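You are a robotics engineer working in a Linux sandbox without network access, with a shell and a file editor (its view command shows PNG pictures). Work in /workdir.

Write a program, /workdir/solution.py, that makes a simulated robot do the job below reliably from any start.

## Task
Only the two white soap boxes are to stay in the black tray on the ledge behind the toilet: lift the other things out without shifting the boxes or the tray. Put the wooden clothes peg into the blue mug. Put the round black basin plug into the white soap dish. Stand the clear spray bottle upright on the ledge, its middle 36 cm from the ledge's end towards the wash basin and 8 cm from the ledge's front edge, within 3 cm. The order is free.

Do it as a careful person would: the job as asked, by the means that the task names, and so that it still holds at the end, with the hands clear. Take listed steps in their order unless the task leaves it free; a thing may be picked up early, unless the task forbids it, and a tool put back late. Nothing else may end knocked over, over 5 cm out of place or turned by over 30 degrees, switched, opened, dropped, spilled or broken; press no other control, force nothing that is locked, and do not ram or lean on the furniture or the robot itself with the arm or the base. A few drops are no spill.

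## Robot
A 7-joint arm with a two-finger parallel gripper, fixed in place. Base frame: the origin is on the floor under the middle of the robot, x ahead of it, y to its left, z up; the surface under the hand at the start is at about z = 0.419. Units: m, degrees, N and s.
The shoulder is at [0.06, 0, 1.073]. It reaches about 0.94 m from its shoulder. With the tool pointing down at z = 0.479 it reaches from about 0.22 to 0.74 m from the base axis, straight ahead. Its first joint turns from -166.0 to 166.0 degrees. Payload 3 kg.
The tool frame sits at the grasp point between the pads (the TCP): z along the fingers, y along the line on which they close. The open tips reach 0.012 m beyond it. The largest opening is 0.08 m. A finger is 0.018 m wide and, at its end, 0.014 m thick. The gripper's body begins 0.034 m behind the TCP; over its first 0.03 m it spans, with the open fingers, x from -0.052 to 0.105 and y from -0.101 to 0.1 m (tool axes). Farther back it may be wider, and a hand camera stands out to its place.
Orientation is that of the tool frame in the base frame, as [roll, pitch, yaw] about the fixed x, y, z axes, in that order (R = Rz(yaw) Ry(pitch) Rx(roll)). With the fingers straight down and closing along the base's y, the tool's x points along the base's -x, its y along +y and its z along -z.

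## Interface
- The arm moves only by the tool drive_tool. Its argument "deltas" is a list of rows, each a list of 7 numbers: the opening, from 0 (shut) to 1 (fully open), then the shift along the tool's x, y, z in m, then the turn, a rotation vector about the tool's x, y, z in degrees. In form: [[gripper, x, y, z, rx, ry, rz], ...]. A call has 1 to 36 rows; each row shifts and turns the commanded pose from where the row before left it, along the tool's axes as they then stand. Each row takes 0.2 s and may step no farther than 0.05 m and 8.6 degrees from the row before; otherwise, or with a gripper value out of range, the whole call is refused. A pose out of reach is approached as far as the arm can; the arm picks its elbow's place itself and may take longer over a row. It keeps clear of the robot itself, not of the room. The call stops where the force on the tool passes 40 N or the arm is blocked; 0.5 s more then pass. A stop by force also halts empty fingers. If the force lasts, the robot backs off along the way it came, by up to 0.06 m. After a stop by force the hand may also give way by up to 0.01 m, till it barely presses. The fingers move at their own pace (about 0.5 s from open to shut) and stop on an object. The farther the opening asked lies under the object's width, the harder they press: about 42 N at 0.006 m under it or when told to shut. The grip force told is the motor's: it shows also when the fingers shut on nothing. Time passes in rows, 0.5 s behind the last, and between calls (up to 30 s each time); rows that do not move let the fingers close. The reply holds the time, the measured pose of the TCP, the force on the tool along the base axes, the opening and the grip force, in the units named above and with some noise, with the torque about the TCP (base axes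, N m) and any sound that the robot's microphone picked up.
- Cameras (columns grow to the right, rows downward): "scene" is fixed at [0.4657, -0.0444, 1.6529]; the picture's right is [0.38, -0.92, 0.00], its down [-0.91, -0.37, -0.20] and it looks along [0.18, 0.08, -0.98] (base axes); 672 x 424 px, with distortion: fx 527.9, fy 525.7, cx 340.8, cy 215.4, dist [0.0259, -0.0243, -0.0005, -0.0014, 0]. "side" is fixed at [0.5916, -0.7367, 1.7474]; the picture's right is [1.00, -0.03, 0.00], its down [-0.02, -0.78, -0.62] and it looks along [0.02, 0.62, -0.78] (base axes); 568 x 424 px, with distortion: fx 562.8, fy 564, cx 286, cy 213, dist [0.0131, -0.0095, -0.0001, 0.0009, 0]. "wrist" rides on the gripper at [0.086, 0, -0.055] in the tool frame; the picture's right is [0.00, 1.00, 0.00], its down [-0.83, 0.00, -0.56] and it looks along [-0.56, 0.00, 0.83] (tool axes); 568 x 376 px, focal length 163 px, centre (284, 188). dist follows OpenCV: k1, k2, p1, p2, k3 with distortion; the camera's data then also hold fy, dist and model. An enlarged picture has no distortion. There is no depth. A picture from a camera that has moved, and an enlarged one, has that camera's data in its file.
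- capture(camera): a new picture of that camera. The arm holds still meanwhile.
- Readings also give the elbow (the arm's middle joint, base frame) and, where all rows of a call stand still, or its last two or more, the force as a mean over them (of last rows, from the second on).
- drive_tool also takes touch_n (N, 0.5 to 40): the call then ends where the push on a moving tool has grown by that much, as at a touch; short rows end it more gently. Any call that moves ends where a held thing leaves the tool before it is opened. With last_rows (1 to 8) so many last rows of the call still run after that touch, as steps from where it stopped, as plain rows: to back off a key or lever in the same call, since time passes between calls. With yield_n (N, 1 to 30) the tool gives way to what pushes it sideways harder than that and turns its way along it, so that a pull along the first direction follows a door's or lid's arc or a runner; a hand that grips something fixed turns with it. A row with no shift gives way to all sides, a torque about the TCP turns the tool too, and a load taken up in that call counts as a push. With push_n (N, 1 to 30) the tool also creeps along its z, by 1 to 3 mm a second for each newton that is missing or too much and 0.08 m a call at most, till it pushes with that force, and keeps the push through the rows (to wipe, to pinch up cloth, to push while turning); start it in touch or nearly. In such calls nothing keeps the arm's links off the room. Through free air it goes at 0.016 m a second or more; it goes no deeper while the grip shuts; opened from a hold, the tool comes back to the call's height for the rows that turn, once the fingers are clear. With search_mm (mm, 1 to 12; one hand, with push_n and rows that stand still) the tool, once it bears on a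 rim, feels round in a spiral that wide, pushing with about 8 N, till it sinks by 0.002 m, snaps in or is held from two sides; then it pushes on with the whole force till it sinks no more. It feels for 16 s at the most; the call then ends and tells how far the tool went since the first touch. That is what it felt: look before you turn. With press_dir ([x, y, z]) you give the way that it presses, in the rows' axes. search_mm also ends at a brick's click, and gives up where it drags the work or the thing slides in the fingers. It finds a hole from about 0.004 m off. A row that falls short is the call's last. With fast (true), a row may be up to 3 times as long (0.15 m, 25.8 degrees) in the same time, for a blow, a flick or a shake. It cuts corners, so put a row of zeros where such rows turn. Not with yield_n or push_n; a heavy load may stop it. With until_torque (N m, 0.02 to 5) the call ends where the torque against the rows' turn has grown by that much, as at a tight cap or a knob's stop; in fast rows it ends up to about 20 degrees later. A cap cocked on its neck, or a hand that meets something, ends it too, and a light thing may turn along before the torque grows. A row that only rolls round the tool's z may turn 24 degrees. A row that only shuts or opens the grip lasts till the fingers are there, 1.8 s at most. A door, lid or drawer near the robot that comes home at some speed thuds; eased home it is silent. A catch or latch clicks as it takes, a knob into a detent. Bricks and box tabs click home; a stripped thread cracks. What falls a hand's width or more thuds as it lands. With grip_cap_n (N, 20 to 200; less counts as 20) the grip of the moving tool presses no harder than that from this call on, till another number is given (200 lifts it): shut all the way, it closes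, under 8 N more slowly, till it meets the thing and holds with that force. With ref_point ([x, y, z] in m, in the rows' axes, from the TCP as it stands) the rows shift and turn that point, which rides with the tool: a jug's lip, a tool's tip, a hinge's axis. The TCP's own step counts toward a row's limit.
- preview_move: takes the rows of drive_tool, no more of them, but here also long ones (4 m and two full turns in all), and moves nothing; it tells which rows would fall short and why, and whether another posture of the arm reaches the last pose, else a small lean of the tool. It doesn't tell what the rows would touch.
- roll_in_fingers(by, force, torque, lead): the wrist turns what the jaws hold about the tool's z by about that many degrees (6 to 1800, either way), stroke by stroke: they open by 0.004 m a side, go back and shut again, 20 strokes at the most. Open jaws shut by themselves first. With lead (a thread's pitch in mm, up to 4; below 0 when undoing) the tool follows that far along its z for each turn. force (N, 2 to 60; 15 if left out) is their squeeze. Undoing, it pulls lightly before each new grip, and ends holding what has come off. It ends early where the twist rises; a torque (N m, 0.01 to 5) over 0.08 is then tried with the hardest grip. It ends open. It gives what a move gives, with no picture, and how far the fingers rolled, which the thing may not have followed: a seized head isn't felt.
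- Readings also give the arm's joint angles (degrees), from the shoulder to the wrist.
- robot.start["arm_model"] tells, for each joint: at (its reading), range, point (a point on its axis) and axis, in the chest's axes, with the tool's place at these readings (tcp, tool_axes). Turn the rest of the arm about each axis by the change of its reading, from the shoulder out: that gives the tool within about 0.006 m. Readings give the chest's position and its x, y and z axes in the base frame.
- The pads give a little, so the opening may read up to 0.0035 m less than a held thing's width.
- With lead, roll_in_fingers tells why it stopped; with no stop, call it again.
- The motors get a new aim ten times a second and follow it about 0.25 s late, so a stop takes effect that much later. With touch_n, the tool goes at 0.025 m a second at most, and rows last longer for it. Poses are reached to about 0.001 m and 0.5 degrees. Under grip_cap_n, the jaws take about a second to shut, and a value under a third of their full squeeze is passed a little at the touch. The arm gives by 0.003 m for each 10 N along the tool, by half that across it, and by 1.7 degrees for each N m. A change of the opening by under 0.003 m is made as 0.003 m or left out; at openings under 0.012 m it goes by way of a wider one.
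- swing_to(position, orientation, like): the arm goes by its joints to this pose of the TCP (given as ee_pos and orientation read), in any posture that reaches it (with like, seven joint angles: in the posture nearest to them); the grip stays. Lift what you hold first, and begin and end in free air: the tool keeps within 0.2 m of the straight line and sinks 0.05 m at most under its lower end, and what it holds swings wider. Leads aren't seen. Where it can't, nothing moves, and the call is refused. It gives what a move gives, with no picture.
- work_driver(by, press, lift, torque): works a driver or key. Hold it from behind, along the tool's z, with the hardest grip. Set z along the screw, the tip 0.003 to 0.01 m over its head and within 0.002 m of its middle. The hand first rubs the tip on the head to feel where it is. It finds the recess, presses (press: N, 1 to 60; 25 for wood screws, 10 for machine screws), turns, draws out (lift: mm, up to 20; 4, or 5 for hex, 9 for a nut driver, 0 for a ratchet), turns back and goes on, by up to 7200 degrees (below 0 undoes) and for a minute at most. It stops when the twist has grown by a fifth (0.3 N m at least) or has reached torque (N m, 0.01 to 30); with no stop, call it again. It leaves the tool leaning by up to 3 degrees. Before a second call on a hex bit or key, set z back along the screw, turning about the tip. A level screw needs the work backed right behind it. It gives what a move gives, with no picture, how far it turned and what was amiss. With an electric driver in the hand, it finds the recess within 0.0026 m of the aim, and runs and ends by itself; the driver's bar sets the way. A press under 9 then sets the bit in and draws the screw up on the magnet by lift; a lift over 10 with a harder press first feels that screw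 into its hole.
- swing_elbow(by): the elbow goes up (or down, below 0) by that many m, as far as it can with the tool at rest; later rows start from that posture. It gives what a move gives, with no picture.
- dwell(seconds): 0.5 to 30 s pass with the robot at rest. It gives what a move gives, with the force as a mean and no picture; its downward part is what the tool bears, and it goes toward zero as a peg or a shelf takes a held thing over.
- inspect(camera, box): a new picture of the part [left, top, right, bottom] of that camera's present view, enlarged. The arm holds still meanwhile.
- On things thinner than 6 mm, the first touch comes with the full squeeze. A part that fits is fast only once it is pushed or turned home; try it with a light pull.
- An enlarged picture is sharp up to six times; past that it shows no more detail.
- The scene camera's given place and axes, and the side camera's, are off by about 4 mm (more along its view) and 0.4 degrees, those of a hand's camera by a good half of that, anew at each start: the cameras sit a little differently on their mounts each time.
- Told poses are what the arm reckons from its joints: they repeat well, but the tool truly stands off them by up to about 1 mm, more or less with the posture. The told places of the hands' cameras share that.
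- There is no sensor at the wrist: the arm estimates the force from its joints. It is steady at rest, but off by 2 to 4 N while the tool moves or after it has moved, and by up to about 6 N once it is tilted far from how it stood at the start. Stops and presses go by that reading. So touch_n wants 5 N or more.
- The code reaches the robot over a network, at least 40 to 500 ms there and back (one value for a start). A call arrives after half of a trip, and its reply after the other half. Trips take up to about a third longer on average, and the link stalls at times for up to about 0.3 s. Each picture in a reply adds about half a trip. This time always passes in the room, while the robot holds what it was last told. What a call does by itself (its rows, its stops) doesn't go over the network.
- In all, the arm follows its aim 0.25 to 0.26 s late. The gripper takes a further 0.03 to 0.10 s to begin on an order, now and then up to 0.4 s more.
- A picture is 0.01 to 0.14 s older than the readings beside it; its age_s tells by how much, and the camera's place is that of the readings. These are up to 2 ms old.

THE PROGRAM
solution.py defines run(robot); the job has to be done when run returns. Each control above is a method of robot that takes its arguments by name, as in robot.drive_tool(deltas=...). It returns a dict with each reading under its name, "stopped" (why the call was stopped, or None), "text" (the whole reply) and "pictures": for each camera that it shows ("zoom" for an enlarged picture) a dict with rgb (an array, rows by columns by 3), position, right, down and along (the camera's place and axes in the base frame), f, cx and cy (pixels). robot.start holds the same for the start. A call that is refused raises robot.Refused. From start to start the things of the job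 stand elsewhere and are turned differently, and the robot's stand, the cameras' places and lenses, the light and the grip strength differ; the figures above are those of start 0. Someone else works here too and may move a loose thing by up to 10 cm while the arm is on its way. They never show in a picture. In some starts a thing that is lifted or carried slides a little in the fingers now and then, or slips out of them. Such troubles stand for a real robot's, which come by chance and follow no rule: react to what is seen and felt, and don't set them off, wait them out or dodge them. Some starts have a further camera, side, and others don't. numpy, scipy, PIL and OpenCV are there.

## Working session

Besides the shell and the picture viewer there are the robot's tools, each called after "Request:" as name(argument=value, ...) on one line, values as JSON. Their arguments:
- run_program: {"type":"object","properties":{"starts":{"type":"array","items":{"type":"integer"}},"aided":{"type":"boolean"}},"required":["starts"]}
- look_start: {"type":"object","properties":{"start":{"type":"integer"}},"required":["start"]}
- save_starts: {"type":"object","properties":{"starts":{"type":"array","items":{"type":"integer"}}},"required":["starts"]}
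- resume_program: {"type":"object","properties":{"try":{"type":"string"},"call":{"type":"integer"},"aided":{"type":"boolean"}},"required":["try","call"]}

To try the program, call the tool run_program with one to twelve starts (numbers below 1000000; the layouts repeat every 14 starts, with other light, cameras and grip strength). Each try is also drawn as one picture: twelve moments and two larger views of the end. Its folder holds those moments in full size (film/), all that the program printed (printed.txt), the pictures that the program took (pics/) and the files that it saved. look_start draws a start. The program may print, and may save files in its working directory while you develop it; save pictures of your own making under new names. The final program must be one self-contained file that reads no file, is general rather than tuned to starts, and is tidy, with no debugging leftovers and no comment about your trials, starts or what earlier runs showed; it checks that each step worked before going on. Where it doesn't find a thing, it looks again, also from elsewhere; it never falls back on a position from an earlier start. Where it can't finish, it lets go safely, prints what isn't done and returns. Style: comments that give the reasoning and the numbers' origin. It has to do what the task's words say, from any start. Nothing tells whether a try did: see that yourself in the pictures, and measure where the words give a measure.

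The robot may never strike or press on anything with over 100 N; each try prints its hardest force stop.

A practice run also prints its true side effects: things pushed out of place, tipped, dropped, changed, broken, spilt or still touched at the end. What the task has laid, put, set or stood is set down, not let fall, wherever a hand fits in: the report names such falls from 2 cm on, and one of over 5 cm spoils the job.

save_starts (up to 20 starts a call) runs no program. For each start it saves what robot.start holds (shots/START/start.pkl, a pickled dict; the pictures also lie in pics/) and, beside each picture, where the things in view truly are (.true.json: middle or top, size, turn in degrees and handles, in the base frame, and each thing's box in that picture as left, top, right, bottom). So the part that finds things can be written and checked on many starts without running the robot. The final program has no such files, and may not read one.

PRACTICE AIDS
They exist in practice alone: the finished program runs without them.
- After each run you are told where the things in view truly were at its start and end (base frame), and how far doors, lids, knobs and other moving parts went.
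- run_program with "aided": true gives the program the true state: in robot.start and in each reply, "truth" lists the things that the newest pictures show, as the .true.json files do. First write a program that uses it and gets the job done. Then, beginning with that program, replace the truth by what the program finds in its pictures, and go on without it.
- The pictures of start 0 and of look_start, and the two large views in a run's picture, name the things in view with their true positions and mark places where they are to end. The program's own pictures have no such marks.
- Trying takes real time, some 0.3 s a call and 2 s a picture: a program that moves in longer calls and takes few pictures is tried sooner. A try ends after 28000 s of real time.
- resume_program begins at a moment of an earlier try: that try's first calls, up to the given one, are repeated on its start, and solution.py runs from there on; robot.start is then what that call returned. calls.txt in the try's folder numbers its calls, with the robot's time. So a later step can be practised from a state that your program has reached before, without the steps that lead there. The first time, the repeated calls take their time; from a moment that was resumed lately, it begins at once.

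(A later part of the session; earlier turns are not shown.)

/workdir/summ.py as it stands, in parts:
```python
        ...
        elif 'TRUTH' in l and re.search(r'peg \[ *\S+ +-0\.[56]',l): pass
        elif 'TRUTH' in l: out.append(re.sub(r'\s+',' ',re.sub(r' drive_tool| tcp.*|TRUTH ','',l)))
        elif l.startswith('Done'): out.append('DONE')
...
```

Request:
run_program(starts=[56,57,58,59,60,61,62,63,64,65,68,69], aided=true)

```text
start 56: the program ran to its end; ended at 305 s after 259 calls; force stops 0; side effects: none; picture: runs/020_start56/film.png
truly, at the start (base frame, m): clothes peg middle [0.665, 0.211, 0.598], turned 0.0 degrees; mug middle [0.728, -0.199, 0.636], turned 0.0 degrees; plain spray bottle middle [0.755, 0.3, 0.675], turned -110.0 degrees; toilet ledge top [0.714, -0.11, 0.589], turned -90.0 degrees; basin plug middle [0.745, 0.215, 0.608], turned -90.0 degrees; soap dish middle [0.7, -0.099, 0.601], turned 0.0 degrees; dispenser lid middle [0.725, -0.344, 0.771], turned -125.0 degrees; flush button middle [0.735, -0.14, 0.998], slid to -0.0 (shut 0.0, open 0.012); dispenser key middle [0.688, -0.318, 0.639], slid to -0.0 (shut 0.0, open 0.008); wall soap dispenser middle [0.719, -0.34, 0.677], turned -125.0 degrees
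truly, at the end (base frame, m): clothes peg middle [0.728, -0.202, 0.632], turned 158.0 degrees; mug middle [0.728, -0.199, 0.636], turned 0.0 degrees; plain spray bottle middle [0.709, -0.009, 0.671], turned -94.0 degrees; toilet ledge top [0.714, -0.11, 0.589], turned -90.0 degrees; basin plug middle [0.702, -0.098, 0.613], turned -140.0 degrees; soap dish middle [0.7, -0.099, 0.601], turned 0.0 degrees; plain spray trigger middle [0.711, 0.016, 0.763], turned to -0.0 degrees (shut 0.0, open 22.0); plain spray head middle [0.71, -0.003, 0.695], turned -94.0 degrees; soap box middle [0.675, 0.282, 0.61], turned 0.0 degrees; soap box middle [0.675, 0.148, 0.61], turned 0.0 degrees; tray middle [0.692, 0.217, 0.597], turned -90.0 degrees; flush button middle [0.735, -0.14, 0.998], slid to -0.0 (shut 0.0, open 0.012); hand spray trigger middle [0.61, 0.252, 0.465], turned to -0.0 degrees (shut 0.0, open 10.0); hand spray middle [0.568, 0.252, 0.445], turned -90.0 degrees
truly, parts that move: flush button slides from 0 (shut) to 12 (open) mm: -0 at the start, -0 to -0 on the way, -0 at the end; dispenser key slides from 0 (shut) to 8 (open) mm: -0 at the start, -0 to -0 on the way, -0 at the end; beige jaw turns from 0 (shut) to 16 (open) degrees: -0 at the start, -0 to -0 on the way, -0 at the end; plain spray trigger turns from 0 (shut) to 22 (open) degrees: -0 at the start, -0 to -0 on the way, -0 at the end; hand spray trigger turns from 0 (shut) to 10 (open) degrees: -0 at the start, -0 to -0 on the way, -0 at the end; angle valve knob turns from 0 (shut) to 90 (open) degrees: 90 at the start, 90 to 90 on the way, 90 at the end; toilet lid turns from 0 (shut) to 99 (open) degrees: -0 at the start, -0 to -0 on the way, -0 at the end; toilet seat turns from 0 (shut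) to 97 (open) degrees: -0 at the start, -0 to -0 on the way, -0 at the end

start 57: the program ran to its end; ended at 283 s after 255 calls; force stops 0; side effects: none; picture: runs/020_start57/film.png
truly, at the start (base frame, m): clothes peg middle [0.356, 0.655, 0.598], turned 45.0 degrees; mug middle [0.692, 0.408, 0.636], turned 45.0 degrees; plain spray bottle middle [0.357, 0.781, 0.675], turned -65.0 degrees; toilet ledge top [0.618, 0.462, 0.589], turned -45.0 degrees; basin plug middle [0.41, 0.714, 0.608], turned -45.0 degrees; soap dish middle [0.602, 0.459, 0.601], turned 45.0 degrees; flush button middle [0.654, 0.456, 0.998], slid to -0.0 (shut 0.0, open 0.012); dispenser lid middle [0.793, 0.303, 0.771], turned -80.0 degrees; dispenser key middle [0.748, 0.295, 0.639], slid to -0.0 (shut 0.0, open 0.008); wall soap dispenser middle [0.785, 0.302, 0.677], turned -80.0 degrees
truly, at the end (base frame, m): clothes peg middle [0.692, 0.404, 0.631], turned -167.0 degrees; mug middle [0.692, 0.408, 0.636], turned 45.0 degrees; plain spray bottle middle [0.547, 0.533, 0.671], turned -80.0 degrees; toilet ledge top [0.618, 0.462, 0.589], turned -45.0 degrees; basin plug middle [0.605, 0.461, 0.613], turned -95.0 degrees; soap dish middle [0.602, 0.459, 0.601], turned 45.0 degrees; plain spray trigger middle [0.542, 0.558, 0.763], turned to -0.0 degrees (shut 0.0, open 22.0); plain spray head middle [0.546, 0.539, 0.695], turned -80.0 degrees; soap box middle [0.313, 0.712, 0.61], turned 45.0 degrees; soap box middle [0.408, 0.617, 0.61], turned 45.0 degrees; tray middle [0.371, 0.678, 0.597], turned -45.0 degrees; flush button middle [0.654, 0.456, 0.998], slid to -0.0 (shut 0.0, open 0.012); hand spray trigger middle [0.288, 0.645, 0.465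], turned to -0.0 degrees (shut 0.0, open 10.0); hand spray middle [0.259, 0.615, 0.445], turned -45.0 degrees
truly, parts that move: flush button slides from 0 (shut) to 12 (open) mm: -0 at the start, -0 to -0 on the way, -0 at the end; dispenser key slides from 0 (shut) to 8 (open) mm: -0 at the start, -0 to -0 on the way, -0 at the end; beige jaw turns from 0 (shut) to 16 (open) degrees: -0 at the start, -0 to -0 on the way, -0 at the end; plain spray trigger turns from 0 (shut) to 22 (open) degrees: -0 at the start, -0 to -0 on the way, -0 at the end; hand spray trigger turns from 0 (shut) to 10 (open) degrees: -0 at the start, -0 to -0 on the way, -0 at the end; angle valve knob turns from 0 (shut) to 90 (open) degrees: 90 at the start, 90 to 90 on the way, 90 at the end; toilet lid turns from 0 (shut) to 99 (open) degrees: -0 at the start, -0 to -0 on the way, -0 at the end; toilet seat turns from 0 (shut) to 97 (open) degrees: -0 at the start, -0 to -0 on the way, -0 at the end

start 58: the program ran to its end; ended at 300 s after 255 calls; force stops 0; side effects: none; picture: runs/020_start58/film.png
truly, at the start (base frame, m): clothes peg middle [0.665, 0.211, 0.598], turned 0.0 degrees; mug middle [0.728, -0.209, 0.636], turned 0.0 degrees; plain spray bottle middle [0.755, 0.3, 0.675], turned -110.0 degrees; toilet ledge top [0.713, -0.11, 0.589], turned -90.0 degrees; basin plug middle [0.745, 0.215, 0.608], turned -90.0 degrees; soap dish middle [0.7, -0.109, 0.601], turned 0.0 degrees; plain spray head middle [0.757, 0.305, 0.699], turned -110.0 degrees; plain spray trigger middle [0.764, 0.323, 0.767], turned to -0.0 degrees (shut 0.0, open 22.0); soap box middle [0.675, 0.282, 0.61], turned 0.0 degrees; beige jaw middle [0.661, 0.219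, 0.598], turned to -0.0 degrees (shut 0.0, open 16.0); soap box middle [0.675, 0.148, 0.61], turned 0.0 degrees; tray middle [0.692, 0.217, 0.597], turned -90.0 degrees; flush button middle [0.735, -0.14, 0.998], slid to -0.0 (shut 0.0, open 0.012)
truly, at the end (base frame, m): clothes peg middle [0.725, -0.206, 0.631], turned 166.0 degrees; mug middle [0.728, -0.209, 0.636], turned 0.0 degrees; plain spray bottle middle [0.712, -0.01, 0.671], turned -95.0 degrees; toilet ledge top [0.713, -0.11, 0.589], turned -90.0 degrees; basin plug middle [0.7, -0.107, 0.613], turned -140.0 degrees; soap dish middle [0.7, -0.109, 0.601], turned 0.0 degrees; plain spray trigger middle [0.714, 0.015, 0.763], turned to -0.0 degrees (shut 0.0, open 22.0); plain spray head middle [0.713, -0.004, 0.695], turned -95.0 degrees; soap box middle [0.675, 0.282, 0.61], turned 0.0 degrees; soap box middle [0.675, 0.148, 0.61], turned 0.0 degrees; tray middle [0.692, 0.217, 0.597], turned -90.0 degrees; flush button middle [0.735, -0.14, 0.998], slid to -0.0 (shut 0.0, open 0.012); hand spray trigger middle [0.61, 0.252, 0.465], turned to -0.0 degrees (shut 0.0, open 10.0); hand spray middle [0.568, 0.252, 0.445], turned -90.0 degrees
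truly, parts that move: plain spray trigger turns from 0 (shut) to 22 (open) degrees: -0 at the start, -0 to -0 on the way, -0 at the end; beige jaw turns from 0 (shut) to 16 (open) degrees: -0 at the start, -0 to -0 on the way, -0 at the end; flush button slides from 0 (shut) to 12 (open) mm: -0 at the start, -0 to -0 on the way, -0 at the end; hand spray trigger turns from 0 (shut) to 10 (open) degrees: -0 at the start, -0 to -0 on the way, -0 at the end; dispenser key slides from 0 (shut) to 8 (open) mm: -0 at the start, -0 to -0 on the way, -0 at the end; angle valve knob turns from 0 (shut) to 90 (open) degrees: 90 at the start, 90 to 90 on the way, 90 at the end; toilet lid turns from 0 (shut) to 99 (open) degrees: -0 at the start, -0 to -0 on the way, -0 at the end; toilet seat turns from 0 (shut) to 97 (open) degrees: -0 at the start, -0 to -0 on the way, -0 at the end

start 59: the program ran to its end; ended at 335 s after 261 calls; force stops 0; side effects: none; picture: runs/020_start59/film.png
truly, at the start (base frame, m): clothes peg middle [0.765, 0.161, 0.598], turned 0.0 degrees; mug middle [0.828, -0.293, 0.636], turned 0.0 degrees; plain spray bottle middle [0.855, 0.25, 0.675], turned -110.0 degrees; toilet ledge top [0.813, -0.16, 0.589], turned -90.0 degrees; basin plug middle [0.845, 0.165, 0.608], turned -90.0 degrees; soap dish middle [0.789, -0.194, 0.601], turned 180.0 degrees
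truly, at the end (base frame, m): clothes peg middle [0.816, -0.306, 0.633], turned 74.0 degrees; mug middle [0.828, -0.293, 0.636], turned 0.0 degrees; plain spray bottle middle [0.815, -0.061, 0.671], turned -124.0 degrees; toilet ledge top [0.813, -0.16, 0.589], turned -90.0 degrees; basin plug middle [0.792, -0.194, 0.613], turned -135.0 degrees; soap dish middle [0.789, -0.194, 0.601], turned 180.0 degrees; plain spray trigger middle [0.829, -0.04, 0.763], turned to -0.0 degrees (shut 0.0, open 22.0); plain spray head middle [0.818, -0.056, 0.695], turned -124.0 degrees; soap box middle [0.775, 0.232, 0.61], turned 0.0 degrees; soap box middle [0.775, 0.098, 0.61], turned 0.0 degrees; tray middle [0.792, 0.167, 0.597], turned -90.0 degrees; flush button middle [0.835, -0.19, 0.998], slid to -0.0 (shut 0.0, open 0.012); hand spray trigger middle [0.71, 0.202, 0.465], turned to -0.0 degrees (shut 0.0, open 10.0); hand spray middle [0.668, 0.202, 0.445], turned -90.0 degrees
truly, parts that move: plain spray trigger turns from 0 (shut) to 22 (open) degrees: -0 at the start, -0 to -0 on the way, -0 at the end; beige jaw turns from 0 (shut) to 16 (open) degrees: -0 at the start, -0 to -0 on the way, -0 at the end; flush button slides from 0 (shut) to 12 (open) mm: -0 at the start, -0 to -0 on the way, -0 at the end; hand spray trigger turns from 0 (shut) to 10 (open) degrees: -0 at the start, -0 to -0 on the way, -0 at the end; dispenser key slides from 0 (shut) to 8 (open) mm: -0 at the start, -0 to -0 on the way, -0 at the end; angle valve knob turns from 0 (shut) to 90 (open) degrees: 90 at the start, 90 to 90 on the way, 90 at the end; toilet lid turns from 0 (shut) to 99 (open) degrees: -0 at the start, -0 to -0 on the way, -0 at the end; toilet seat turns from 0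 (shut) to 97 (open) degrees: -0 at the start, -0 to -0 on the way, -0 at the end

start 60: the program ran to its end; ended at 265 s after 254 calls; force stops 0; side effects: none; picture: runs/020_start60/film.png
truly, at the start (base frame, m): clothes peg middle [0.665, 0.261, 0.598], turned 0.0 degrees; mug middle [0.703, -0.18, 0.636], turned 0.0 degrees; plain spray bottle middle [0.755, 0.35, 0.675], turned -110.0 degrees; toilet ledge top [0.713, -0.06, 0.589], turned -90.0 degrees; basin plug middle [0.745, 0.265, 0.608], turned -90.0 degrees; soap dish middle [0.675, -0.08, 0.601], turned 0.0 degrees; plain spray head middle [0.757, 0.355, 0.699], turned -110.0 degrees; plain spray trigger middle [0.764, 0.373, 0.767], turned to -0.0 degrees (shut 0.0, open 22.0); beige jaw middle [0.662, 0.269, 0.598], turned to -0.0 degrees (shut 0.0, open 16.0); soap box middle [0.675, 0.332, 0.61], turned 0.0 degrees; soap box middle [0.675, 0.198, 0.61], turned 0.0 degrees; tray middle [0.692, 0.267, 0.597], turned -90.0 degrees
truly, at the end (base frame, m): clothes peg middle [0.689, -0.178, 0.619], turned 120.0 degrees; mug middle [0.703, -0.18, 0.636], turned 0.0 degrees; plain spray bottle middle [0.713, 0.039, 0.671], turned -115.0 degrees; toilet ledge top [0.713, -0.06, 0.589], turned -90.0 degrees; basin plug middle [0.673, -0.078, 0.613], turned -139.0 degrees; soap dish middle [0.675, -0.08, 0.601], turned 0.0 degrees; plain spray trigger middle [0.724, 0.062, 0.763], turned to -0.0 degrees (shut 0.0, open 22.0); plain spray head middle [0.716, 0.044, 0.695], turned -115.0 degrees; soap box middle [0.675, 0.332, 0.61], turned 0.0 degrees; soap box middle [0.675, 0.198, 0.61], turned 0.0 degrees; tray middle [0.692, 0.267, 0.597], turned -90.0 degrees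; flush button middle [0.735, -0.09, 0.998], slid to -0.0 (shut 0.0, open 0.012); hand spray trigger middle [0.61, 0.302, 0.465], turned to -0.0 degrees (shut 0.0, open 10.0); hand spray middle [0.568, 0.302, 0.445], turned -90.0 degrees
truly, parts that move: plain spray trigger turns from 0 (shut) to 22 (open) degrees: -0 at the start, -0 to -0 on the way, -0 at the end; beige jaw turns from 0 (shut) to 16 (open) degrees: -0 at the start, -0 to -0 on the way, -0 at the end; flush button slides from 0 (shut) to 12 (open) mm: -0 at the start, -0 to -0 on the way, -0 at the end; dispenser key slides from 0 (shut) to 8 (open) mm: -0 at the start, -0 to -0 on the way, -0 at the end; hand spray trigger turns from 0 (shut) to 10 (open) degrees: -0 at the start, -0 to -0 on the way, -0 at the end; angle valve knob turns from 0 (shut) to 90 (open) degrees: 90 at the start, 90 to 90 on the way, 90 at the end; toilet lid turns from 0 (shut) to 99 (open) degrees: -0 at the start, -0 to -0 on the way, -0 at the end; toilet seat turns from 0 (shut) to 97 (open) degrees: -0 at the start, -0 to -0 on the way, -0 at the end

start 61: the program ran to its end; ended at 266 s after 270 calls; force stops 0; side effects: none; picture: runs/020_start61/film.png
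truly, at the start (base frame, m): clothes peg middle [0.321, 0.62, 0.598], turned 45.0 degrees; mug middle [0.66, 0.334, 0.636], turned 45.0 degrees; plain spray bottle middle [0.322, 0.746, 0.675], turned -65.0 degrees; toilet ledge top [0.582, 0.427, 0.589], turned -45.0 degrees; basin plug middle [0.375, 0.679, 0.608], turned -45.0 degrees; soap dish middle [0.569, 0.385, 0.601], turned 45.0 degrees; flush button middle [0.618, 0.42, 0.998], slid to -0.0 (shut 0.0, open 0.012); dispenser lid middle [0.76, 0.23, 0.771], turned -80.0 degrees; dispenser key middle [0.715, 0.222, 0.639], slid to -0.0 (shut 0.0, open 0.008)
truly, at the end (base frame, m): clothes peg middle [0.657, 0.335, 0.631], turned -146.0 degrees; mug middle [0.66, 0.334, 0.636], turned 45.0 degrees; plain spray bottle middle [0.513, 0.499, 0.671], turned -71.0 degrees; toilet ledge top [0.582, 0.427, 0.589], turned -45.0 degrees; basin plug middle [0.572, 0.39, 0.613], turned -95.0 degrees; soap dish middle [0.569, 0.385, 0.601], turned 45.0 degrees; plain spray trigger middle [0.504, 0.522, 0.763], turned to -0.0 degrees (shut 0.0, open 22.0); plain spray head middle [0.511, 0.504, 0.695], turned -71.0 degrees; soap box middle [0.278, 0.677, 0.61], turned 45.0 degrees; soap box middle [0.373, 0.582, 0.61], turned 45.0 degrees; tray middle [0.336, 0.643, 0.597], turned -45.0 degrees; flush button middle [0.618, 0.42, 0.998], slid to -0.0 (shut 0.0, open 0.012); hand spray middle [0.223, 0.58, 0.445], turned -45.0 degrees
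truly, parts that move: flush button slides from 0 (shut) to 12 (open) mm: -0 at the start, -0 to -0 on the way, -0 at the end; dispenser key slides from 0 (shut) to 8 (open) mm: -0 at the start, -0 to -0 on the way, -0 at the end; plain spray trigger turns from 0 (shut) to 22 (open) degrees: -0 at the start, -0 to -0 on the way, -0 at the end; beige jaw turns from 0 (shut) to 16 (open) degrees: -0 at the start, -0 to -0 on the way, -0 at the end; angle valve knob turns from 0 (shut) to 90 (open) degrees: 90 at the start, 90 to 90 on the way, 90 at the end; toilet lid turns from 0 (shut) to 99 (open) degrees: -0 at the start, -0 to -0 on the way, -0 at the end; toilet seat turns from 0 (shut) to 97 (open) degrees: -0 at the start, -0 to -0 on the way, -0 at the end

start 62: the program ran to its end; ended at 309 s after 256 calls; force stops 0; side effects: none; picture: runs/020_start62/film.png
truly, at the start (base frame, m): clothes peg middle [0.665, 0.211, 0.598], turned 0.0 degrees; mug middle [0.701, -0.23, 0.636], turned 0.0 degrees; plain spray bottle middle [0.755, 0.3, 0.675], turned -110.0 degrees; toilet ledge top [0.714, -0.11, 0.589], turned -90.0 degrees; basin plug middle [0.745, 0.215, 0.608], turned -90.0 degrees; soap dish middle [0.731, -0.119, 0.601], turned -15.0 degrees; plain spray head middle [0.757, 0.306, 0.699], turned -110.0 degrees; plain spray trigger middle [0.764, 0.324, 0.767], turned to -0.0 degrees (shut 0.0, open 22.0); soap box middle [0.675, 0.148, 0.61], turned 0.0 degrees; beige jaw middle [0.661, 0.219, 0.598], turned to -0.0 degrees (shut 0.0, open 16.0); soap box middle [0.675, 0.282, 0.61], turned 0.0 degrees; tray middle [0.692, 0.217, 0.597], turned -90.0 degrees; flush button middle [0.735, -0.14, 0.998], slid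 to -0.0 (shut 0.0, open 0.012)
truly, at the end (base frame, m): clothes peg middle [0.694, -0.236, 0.63], turned 137.0 degrees; mug middle [0.701, -0.23, 0.636], turned 0.0 degrees; plain spray bottle middle [0.711, -0.009, 0.671], turned -100.0 degrees; toilet ledge top [0.714, -0.11, 0.589], turned -90.0 degrees; basin plug middle [0.719, -0.113, 0.613], turned -70.0 degrees; soap dish middle [0.731, -0.119, 0.601], turned -15.0 degrees; plain spray trigger middle [0.716, 0.015, 0.763], turned to -0.0 degrees (shut 0.0, open 22.0); plain spray head middle [0.712, -0.004, 0.695], turned -100.0 degrees; soap box middle [0.675, 0.282, 0.61], turned 0.0 degrees; soap box middle [0.675, 0.148, 0.61], turned 0.0 degrees; tray middle [0.692, 0.217, 0.597], turned -90.0 degrees; flush button middle [0.735, -0.14, 0.998], slid to -0.0 (shut 0.0, open 0.012); hand spray trigger middle [0.61, 0.252, 0.465], turned to -0.0 degrees (shut 0.0, open 10.0); hand spray middle [0.568, 0.252, 0.445], turned -90.0 degrees
truly, parts that move: plain spray trigger turns from 0 (shut) to 22 (open) degrees: -0 at the start, -0 to -0 on the way, -0 at the end; beige jaw turns from 0 (shut) to 16 (open) degrees: -0 at the start, -0 to -0 on the way, -0 at the end; flush button slides from 0 (shut) to 12 (open) mm: -0 at the start, -0 to -0 on the way, -0 at the end; dispenser key slides from 0 (shut) to 8 (open) mm: -0 at the start, -0 to -0 on the way, -0 at the end; hand spray trigger turns from 0 (shut) to 10 (open) degrees: -0 at the start, -0 to -0 on the way, -0 at the end; angle valve knob turns from 0 (shut) to 90 (open) degrees: 90 at the start, 90 to 90 on the way, 90 at the end; toilet lid turns from 0 (shut) to 99 (open) degrees: -0 at the start, -0 to -0 on the way, -0 at the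 end; toilet seat turns from 0 (shut) to 97 (open) degrees: -0 at the start, -0 to -0 on the way, -0 at the end

start 63: the program ran to its end; ended at 375 s after 261 calls; force stops 0; side effects: none; picture: runs/020_start63/film.png
truly, at the start (base frame, m): clothes peg middle [0.356, 0.655, 0.598], turned 45.0 degrees; mug middle [0.72, 0.396, 0.636], turned -132.0 degrees; plain spray bottle middle [0.357, 0.781, 0.675], turned -65.0 degrees; toilet ledge top [0.618, 0.462, 0.589], turned -45.0 degrees; basin plug middle [0.41, 0.714, 0.608], turned -45.0 degrees; soap dish middle [0.607, 0.424, 0.601], turned 45.0 degrees; flush button middle [0.654, 0.456, 0.998], slid to -0.0 (shut 0.0, open 0.012); dispenser lid middle [0.798, 0.268, 0.771], turned -80.0 degrees
truly, at the end (base frame, m): clothes peg middle [0.729, 0.413, 0.619], turned 24.0 degrees; mug middle [0.72, 0.396, 0.636], turned -132.0 degrees; plain spray bottle middle [0.546, 0.533, 0.671], turned -80.0 degrees; toilet ledge top [0.618, 0.462, 0.589], turned -45.0 degrees; basin plug middle [0.605, 0.423, 0.613], turned -75.0 degrees; soap dish middle [0.608, 0.424, 0.601], turned 45.0 degrees; plain spray trigger middle [0.542, 0.558, 0.763], turned to -0.0 degrees (shut 0.0, open 22.0); plain spray head middle [0.545, 0.539, 0.695], turned -80.0 degrees; soap box middle [0.313, 0.712, 0.61], turned 45.0 degrees; soap box middle [0.408, 0.617, 0.61], turned 45.0 degrees; tray middle [0.371, 0.678, 0.597], turned -45.0 degrees; flush button middle [0.654, 0.456, 0.998], slid to -0.0 (shut 0.0, open 0.012); hand spray trigger middle [0.288, 0.645, 0.465], turned to -0.0 degrees (shut 0.0, open 10.0); hand spray middle [0.259, 0.615, 0.445], turned -45.0 degrees
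truly, parts that move: flush button slides from 0 (shut) to 12 (open) mm: -0 at the start, -0 to -0 on the way, -0 at the end; dispenser key slides from 0 (shut) to 8 (open) mm: -0 at the start, -0 to -0 on the way, -0 at the end; beige jaw turns from 0 (shut) to 16 (open) degrees: -0 at the start, -0 to -0 on the way, -0 at the end; hand spray trigger turns from 0 (shut) to 10 (open) degrees: -0 at the start, -0 to -0 on the way, -0 at the end; plain spray trigger turns from 0 (shut) to 22 (open) degrees: -0 at the start, -0 to -0 on the way, -0 at the end; angle valve knob turns from 0 (shut) to 90 (open) degrees: 90 at the start, 90 to 90 on the way, 90 at the end; toilet lid turns from 0 (shut) to 99 (open) degrees: -0 at the start, -0 to -0 on the way, -0 at the end; toilet seat turns from 0 (shut) to 97 (open) degrees: -0 at the start, -0 to -0 on the way, -0 at the end

start 64: the program ran to its end; ended at 357 s after 271 calls; force stops 0; side effects: none; picture: runs/020_start64/film.png
truly, at the start (base frame, m): clothes peg middle [0.715, 0.211, 0.598], turned 0.0 degrees; mug middle [0.778, -0.265, 0.636], turned 0.0 degrees; plain spray bottle middle [0.805, 0.3, 0.675], turned -110.0 degrees; toilet ledge top [0.764, -0.11, 0.589], turned -90.0 degrees; basin plug middle [0.795, 0.215, 0.608], turned -90.0 degrees; soap dish middle [0.75, -0.128, 0.601], turned 95.0 degrees; soap box middle [0.725, 0.148, 0.61], turned 0.0 degrees; plain spray head middle [0.807, 0.306, 0.699], turned -110.0 degrees; beige jaw middle [0.711, 0.219, 0.598], turned to -0.0 degrees (shut 0.0, open 16.0); soap box middle [0.725, 0.282, 0.61], turned 0.0 degrees; plain spray trigger middle [0.814, 0.324, 0.767], turned to -0.0 degrees (shut 0.0, open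 22.0); tray middle [0.742, 0.217, 0.597], turned -90.0 degrees; flush button middle [0.785, -0.14, 0.998], slid to -0.0 (shut 0.0, open 0.012)
truly, at the end (base frame, m): clothes peg middle [0.776, -0.269, 0.631], turned 150.0 degrees; mug middle [0.778, -0.265, 0.636], turned 0.0 degrees; plain spray bottle middle [0.764, -0.01, 0.671], turned -119.0 degrees; toilet ledge top [0.764, -0.11, 0.589], turned -90.0 degrees; basin plug middle [0.75, -0.126, 0.613], turned -126.0 degrees; soap dish middle [0.75, -0.128, 0.601], turned 95.0 degrees; plain spray trigger middle [0.776, 0.012, 0.763], turned to -0.0 degrees (shut 0.0, open 22.0); plain spray head middle [0.767, -0.005, 0.695], turned -119.0 degrees; soap box middle [0.725, 0.282, 0.61], turned 0.0 degrees; soap box middle [0.725, 0.148, 0.61], turned 0.0 degrees; tray middle [0.742, 0.217, 0.597], turned -90.0 degrees; flush button middle [0.785, -0.14, 0.998], slid to -0.0 (shut 0.0, open 0.012); hand spray trigger middle [0.66, 0.252, 0.465], turned to -0.0 degrees (shut 0.0, open 10.0); hand spray middle [0.618, 0.252, 0.445], turned -90.0 degrees
truly, parts that move: beige jaw turns from 0 (shut) to 16 (open) degrees: -0 at the start, -0 to -0 on the way, -0 at the end; plain spray trigger turns from 0 (shut) to 22 (open) degrees: -0 at the start, -0 to -0 on the way, -0 at the end; flush button slides from 0 (shut) to 12 (open) mm: -0 at the start, -0 to -0 on the way, -0 at the end; dispenser key slides from 0 (shut) to 8 (open) mm: -0 at the start, -0 to -0 on the way, -0 at the end; hand spray trigger turns from 0 (shut) to 10 (open) degrees: -0 at the start, -0 to -0 on the way, -0 at the end; angle valve knob turns from 0 (shut) to 90 (open) degrees: 90 at the start, 90 to 90 on the way, 90 at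 the end; toilet lid turns from 0 (shut) to 99 (open) degrees: -0 at the start, -0 to -0 on the way, -0 at the end; toilet seat turns from 0 (shut) to 97 (open) degrees: -0 at the start, -0 to -0 on the way, -0 at the end

start 65: the program ran to its end; ended at 256 s after 259 calls; force stops 0; side effects: none; picture: runs/020_start65/film.png
truly, at the start (base frame, m): clothes peg middle [0.62, -0.321, 0.598], turned -45.0 degrees; mug middle [0.333, -0.696, 0.636], turned -45.0 degrees; plain spray bottle middle [0.746, -0.322, 0.675], turned -155.0 degrees; toilet ledge top [0.427, -0.582, 0.589], turned -135.0 degrees; basin plug middle [0.679, -0.375, 0.608], turned -135.0 degrees; soap dish middle [0.406, -0.59, 0.601], turned -1.0 degrees; flush button middle [0.42, -0.618, 0.998], slid to -0.0 (shut 0.0, open 0.012); dispenser lid middle [0.228, -0.797, 0.771], turned -170.0 degrees; dispenser key middle [0.22, -0.752, 0.639], slid to -0.0 (shut 0.0, open 0.008); wall soap dispenser middle [0.227, -0.789, 0.677], turned -170.0 degrees
truly, at the end (base frame, m): clothes peg middle [0.325, -0.667, 0.631], turned -90.0 degrees; mug middle [0.333, -0.696, 0.636], turned -45.0 degrees; plain spray bottle middle [0.497, -0.512, 0.671], turned -145.0 degrees; toilet ledge top [0.427, -0.582, 0.589], turned -135.0 degrees; basin plug middle [0.408, -0.593, 0.613], turned 180.0 degrees; soap dish middle [0.406, -0.59, 0.601], turned -1.0 degrees; plain spray trigger middle [0.518, -0.498, 0.763], turned to -0.0 degrees (shut 0.0, open 22.0); plain spray head middle [0.502, -0.509, 0.695], turned -145.0 degrees; soap box middle [0.677, -0.278, 0.61], turned -45.0 degrees; soap box middle [0.582, -0.373, 0.61], turned -45.0 degrees; tray middle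 [0.643, -0.336, 0.597], turned -135.0 degrees; flush button middle [0.42, -0.618, 0.998], slid to -0.0 (shut 0.0, open 0.012); hand spray middle [0.58, -0.223, 0.445], turned -135.0 degrees
truly, parts that move: flush button slides from 0 (shut) to 12 (open) mm: -0 at the start, -0 to -0 on the way, -0 at the end; dispenser key slides from 0 (shut) to 8 (open) mm: -0 at the start, -0 to -0 on the way, -0 at the end; beige jaw turns from 0 (shut) to 16 (open) degrees: -0 at the start, -0 to -0 on the way, -0 at the end; plain spray trigger turns from 0 (shut) to 22 (open) degrees: -0 at the start, -0 to -0 on the way, -0 at the end; angle valve knob turns from 0 (shut) to 90 (open) degrees: 90 at the start, 90 to 90 on the way, 90 at the end; toilet lid turns from 0 (shut) to 99 (open) degrees: -0 at the start, -0 to -0 on the way, -0 at the end; toilet seat turns from 0 (shut) to 97 (open) degrees: -0 at the start, -0 to -0 on the way, -0 at the end

start 68: the program ran to its end; ended at 315 s after 259 calls; force stops 0; side effects: none; picture: runs/020_start68/film.png
truly, at the start (base frame, m): clothes peg middle [0.497, 0.372, 0.598], turned 45.0 degrees; mug middle [0.831, 0.128, 0.636], turned 45.0 degrees; plain spray bottle middle [0.498, 0.499, 0.675], turned -65.0 degrees; toilet ledge top [0.759, 0.18, 0.589], turned -45.0 degrees; basin plug middle [0.551, 0.432, 0.608], turned -45.0 degrees; soap dish middle [0.741, 0.178, 0.601], turned 45.0 degrees; plain spray head middle [0.496, 0.504, 0.699], turned -65.0 degrees; plain spray trigger middle [0.488, 0.521, 0.767], turned to -0.0 degrees (shut 0.0, open 22.0); soap box middle [0.454, 0.429, 0.61], turned 45.0 degrees; beige jaw middle [0.49, 0.375, 0.598], turned to -0.0 degrees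 (shut 0.0, open 16.0); soap box middle [0.549, 0.335, 0.61], turned 45.0 degrees; tray middle [0.512, 0.395, 0.597], turned -45.0 degrees; flush button middle [0.795, 0.173, 0.998], slid to -0.0 (shut 0.0, open 0.012)
truly, at the end (base frame, m): clothes peg middle [0.818, 0.134, 0.631], turned -61.0 degrees; mug middle [0.831, 0.128, 0.636], turned 45.0 degrees; plain spray bottle middle [0.689, 0.25, 0.671], turned -50.0 degrees; toilet ledge top [0.759, 0.18, 0.589], turned -45.0 degrees; basin plug middle [0.739, 0.18, 0.613], turned -95.0 degrees; soap dish middle [0.741, 0.178, 0.601], turned 45.0 degrees; plain spray trigger middle [0.672, 0.269, 0.763], turned to -0.0 degrees (shut 0.0, open 22.0); plain spray head middle [0.685, 0.255, 0.695], turned -50.0 degrees; soap box middle [0.454, 0.429, 0.61], turned 45.0 degrees; soap box middle [0.549, 0.335, 0.61], turned 45.0 degrees; tray middle [0.512, 0.396, 0.597], turned -45.0 degrees; flush button middle [0.795, 0.173, 0.998], slid to -0.0 (shut 0.0, open 0.012); hand spray middle [0.4, 0.333, 0.445], turned -45.0 degrees
truly, parts that move: plain spray trigger turns from 0 (shut) to 22 (open) degrees: -0 at the start, -0 to -0 on the way, -0 at the end; beige jaw turns from 0 (shut) to 16 (open) degrees: -0 at the start, -0 to -0 on the way, -0 at the end; flush button slides from 0 (shut) to 12 (open) mm: -0 at the start, -0 to -0 on the way, -0 at the end; dispenser key slides from 0 (shut) to 8 (open) mm: -0 at the start, -0 to -0 on the way, -0 at the end; angle valve knob turns from 0 (shut) to 90 (open) degrees: 90 at the start, 90 to 90 on the way, 90 at the end; toilet lid turns from 0 (shut) to 99 (open) degrees: -0 at the start, -0 to -0 on the way, -0 at the end; toilet seat turns from 0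 (shut) to 97 (open) degrees: -0 at the start, -0 to -0 on the way, -0 at the end

start 69: the program ran to its end; ended at 279 s after 268 calls; force stops 0; side effects: none; picture: runs/020_start69/film.png
truly, at the start (base frame, m): clothes peg middle [0.497, 0.372, 0.598], turned 45.0 degrees; mug middle [0.831, 0.127, 0.636], turned 45.0 degrees; plain spray bottle middle [0.499, 0.499, 0.675], turned -65.0 degrees; toilet ledge top [0.759, 0.179, 0.589], turned -45.0 degrees; basin plug middle [0.552, 0.431, 0.608], turned -45.0 degrees; soap dish middle [0.741, 0.178, 0.601], turned 45.0 degrees; plain spray trigger middle [0.488, 0.521, 0.767], turned to -0.0 degrees (shut 0.0, open 22.0); plain spray head middle [0.496, 0.504, 0.699], turned -65.0 degrees; soap box middle [0.455, 0.429, 0.61], turned 45.0 degrees; beige jaw middle [0.49, 0.375, 0.598], turned to -0.0 degrees (shut 0.0, open 16.0)
truly, at the end (base frame, m): clothes peg middle [0.805, 0.128, 0.632], turned -10.0 degrees; mug middle [0.831, 0.127, 0.636], turned 45.0 degrees; plain spray bottle middle [0.691, 0.249, 0.671], turned -55.0 degrees; toilet ledge top [0.759, 0.179, 0.589], turned -45.0 degrees; basin plug middle [0.741, 0.178, 0.613], turned -94.0 degrees; soap dish middle [0.742, 0.178, 0.601], turned 45.0 degrees; plain spray trigger middle [0.676, 0.269, 0.763], turned to -0.0 degrees (shut 0.0, open 22.0); plain spray head middle [0.687, 0.253, 0.695], turned -55.0 degrees; soap box middle [0.455, 0.429, 0.61], turned 45.0 degrees; soap box middle [0.549, 0.334, 0.61], turned 45.0 degrees; tray middle [0.513, 0.395, 0.597], turned -45.0 degrees; flush button middle [0.795, 0.173, 0.998], slid to -0.0 (shut 0.0, open 0.012); hand spray trigger middle [0.43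, 0.362, 0.465], turned to -0.0 degrees (shut 0.0, open 10.0); hand spray middle [0.4, 0.332, 0.445], turned -45.0 degrees
truly, parts that move: plain spray trigger turns from 0 (shut) to 22 (open) degrees: -0 at the start, -0 to -0 on the way, -0 at the end; beige jaw turns from 0 (shut) to 16 (open) degrees: -0 at the start, -0 to -0 on the way, -0 at the end; hand spray trigger turns from 0 (shut) to 10 (open) degrees: -0 at the start, -0 to -0 on the way, -0 at the end; flush button slides from 0 (shut) to 12 (open) mm: -0 at the start, -0 to -0 on the way, -0 at the end; dispenser key slides from 0 (shut) to 8 (open) mm: -0 at the start, -0 to -0 on the way, -0 at the end; angle valve knob turns from 0 (shut) to 90 (open) degrees: 90 at the start, 90 to 90 on the way, 90 at the end; toilet lid turns from 0 (shut) to 99 (open) degrees: -0 at the start, -0 to -0 on the way, -0 at the end; toilet seat turns from 0 (shut) to 97 (open) degrees: -0 at the start, -0 to -0 on the way, -0 at the end
```

```bash
cd /workdir && sed -i "s/        elif 'TRUTH' in l: out.append/        elif 'TRUTH' in l and re.search(r'peg \\\\[ *\\\\S+ +-0\\\\.[56]',l): pass\n        elif 'TRUTH' in l: out.append/" summ.py && python3 summ.py 020 | sed 's/: it slid in the fingers\././g'
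```

```text
start56 | frame 2.0 -0.4 -0.19 worst 3 | peg 6.4; 35N; plug 7.0; 35N; touch[153]; bottle 8.6; 35N; bottle.; touch[247];  [248 t=291.2] bottle [ 0.079 -0.361 0. 86. ] -> [ 0.076 -0.358 0. 86. ]; DONE
start57 | frame -0.1 0.6 -0.03 worst 2 | peg 6.7; 35N; plug 7.2; 34N; touch[153]; bottle 8.0; 34N; touch[242]; DONE
start58 | frame 1.0 0.6 -0.16 worst 2 | peg 6.7; 22N; plug 7.2; 22N; touch[154]; bottle 8.6; 21N; touch[243]; DONE
start59 | frame 1.8 -0.3 -0.07 worst 3 | peg 4.2; 34N; plug 7.2; 34N; touch[157]; bottle 8.0; 34N; touch[247]; DONE
start60 | frame 0.7 -0.2 -0.02 worst 2 | peg 6.7; 41N; plug 7.2; 41N; touch[153]; bottle 8.0; 41N; touch[241]; DONE
start61 | frame 1.0 -0.3 0.03 worst 3 | peg 6.5; 30N; plug 6.7; 30N; bottle 8.0; 30N; touch[258]; DONE
start62 | frame 0.1 0.1 -0.06 worst 4 | peg 6.3; 42N; plug 6.4; 42N; touch[158];  [159 t=204.3] plug [ 0.087 -0.464 0.009 0. ] -> [ 0.085 -0.463 0.003 0. ]; bottle 8.6; 42N; touch[244]; DONE
start63 | frame 0.3 0.6 -0.06 worst 2 | peg 6.9; 23N; peg.; plug 7.2; 22N; touch[159]; bottle 8.0; 22N; touch[248]; DONE
start64 | frame 0.2 0.4 -0.06 worst 2 | peg 6.6; 25N; peg.; plug 7.2; 25N; touch[167]; bottle 8.0; 25N; touch[257]; DONE
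start65 | frame 0.6 -2.1 0.04 worst 3 | peg 3.9; 27N; plug 7.2; 27N; touch[155]; bottle 8.6; 27N; touch[245]; DONE
start68 | frame 1.9 0.1 -0.16 worst 3 | peg 3.8; 42N; plug 7.2; 43N; touch[148]; bottle 8.6; 41N; bottle.; DONE
start69 | frame 2.2 -2.7 -0.06 worst 3 | peg 3.5; 43N; peg.; plug 7.2; 43N; touch[161]; bottle 8.6; 42N; touch[253]; DONE
{'spot': 0.27, 'tray': 0.47, 'mug': 0.39, 'dispenser': 0.55, 'bottle': 0.41, 'dish': 0.59, 'box': 0.73, 'plug': 0.47, 'peg': 0.25, 'ledge': 0.41, 't_peg': 0.72, 'h_peg': 0.58, 't_mug': 0.35, 't_plug': 0.3, 't_dish': 0.43, 't_bottle': 0.27, 'h_bottle': 0.23}
```

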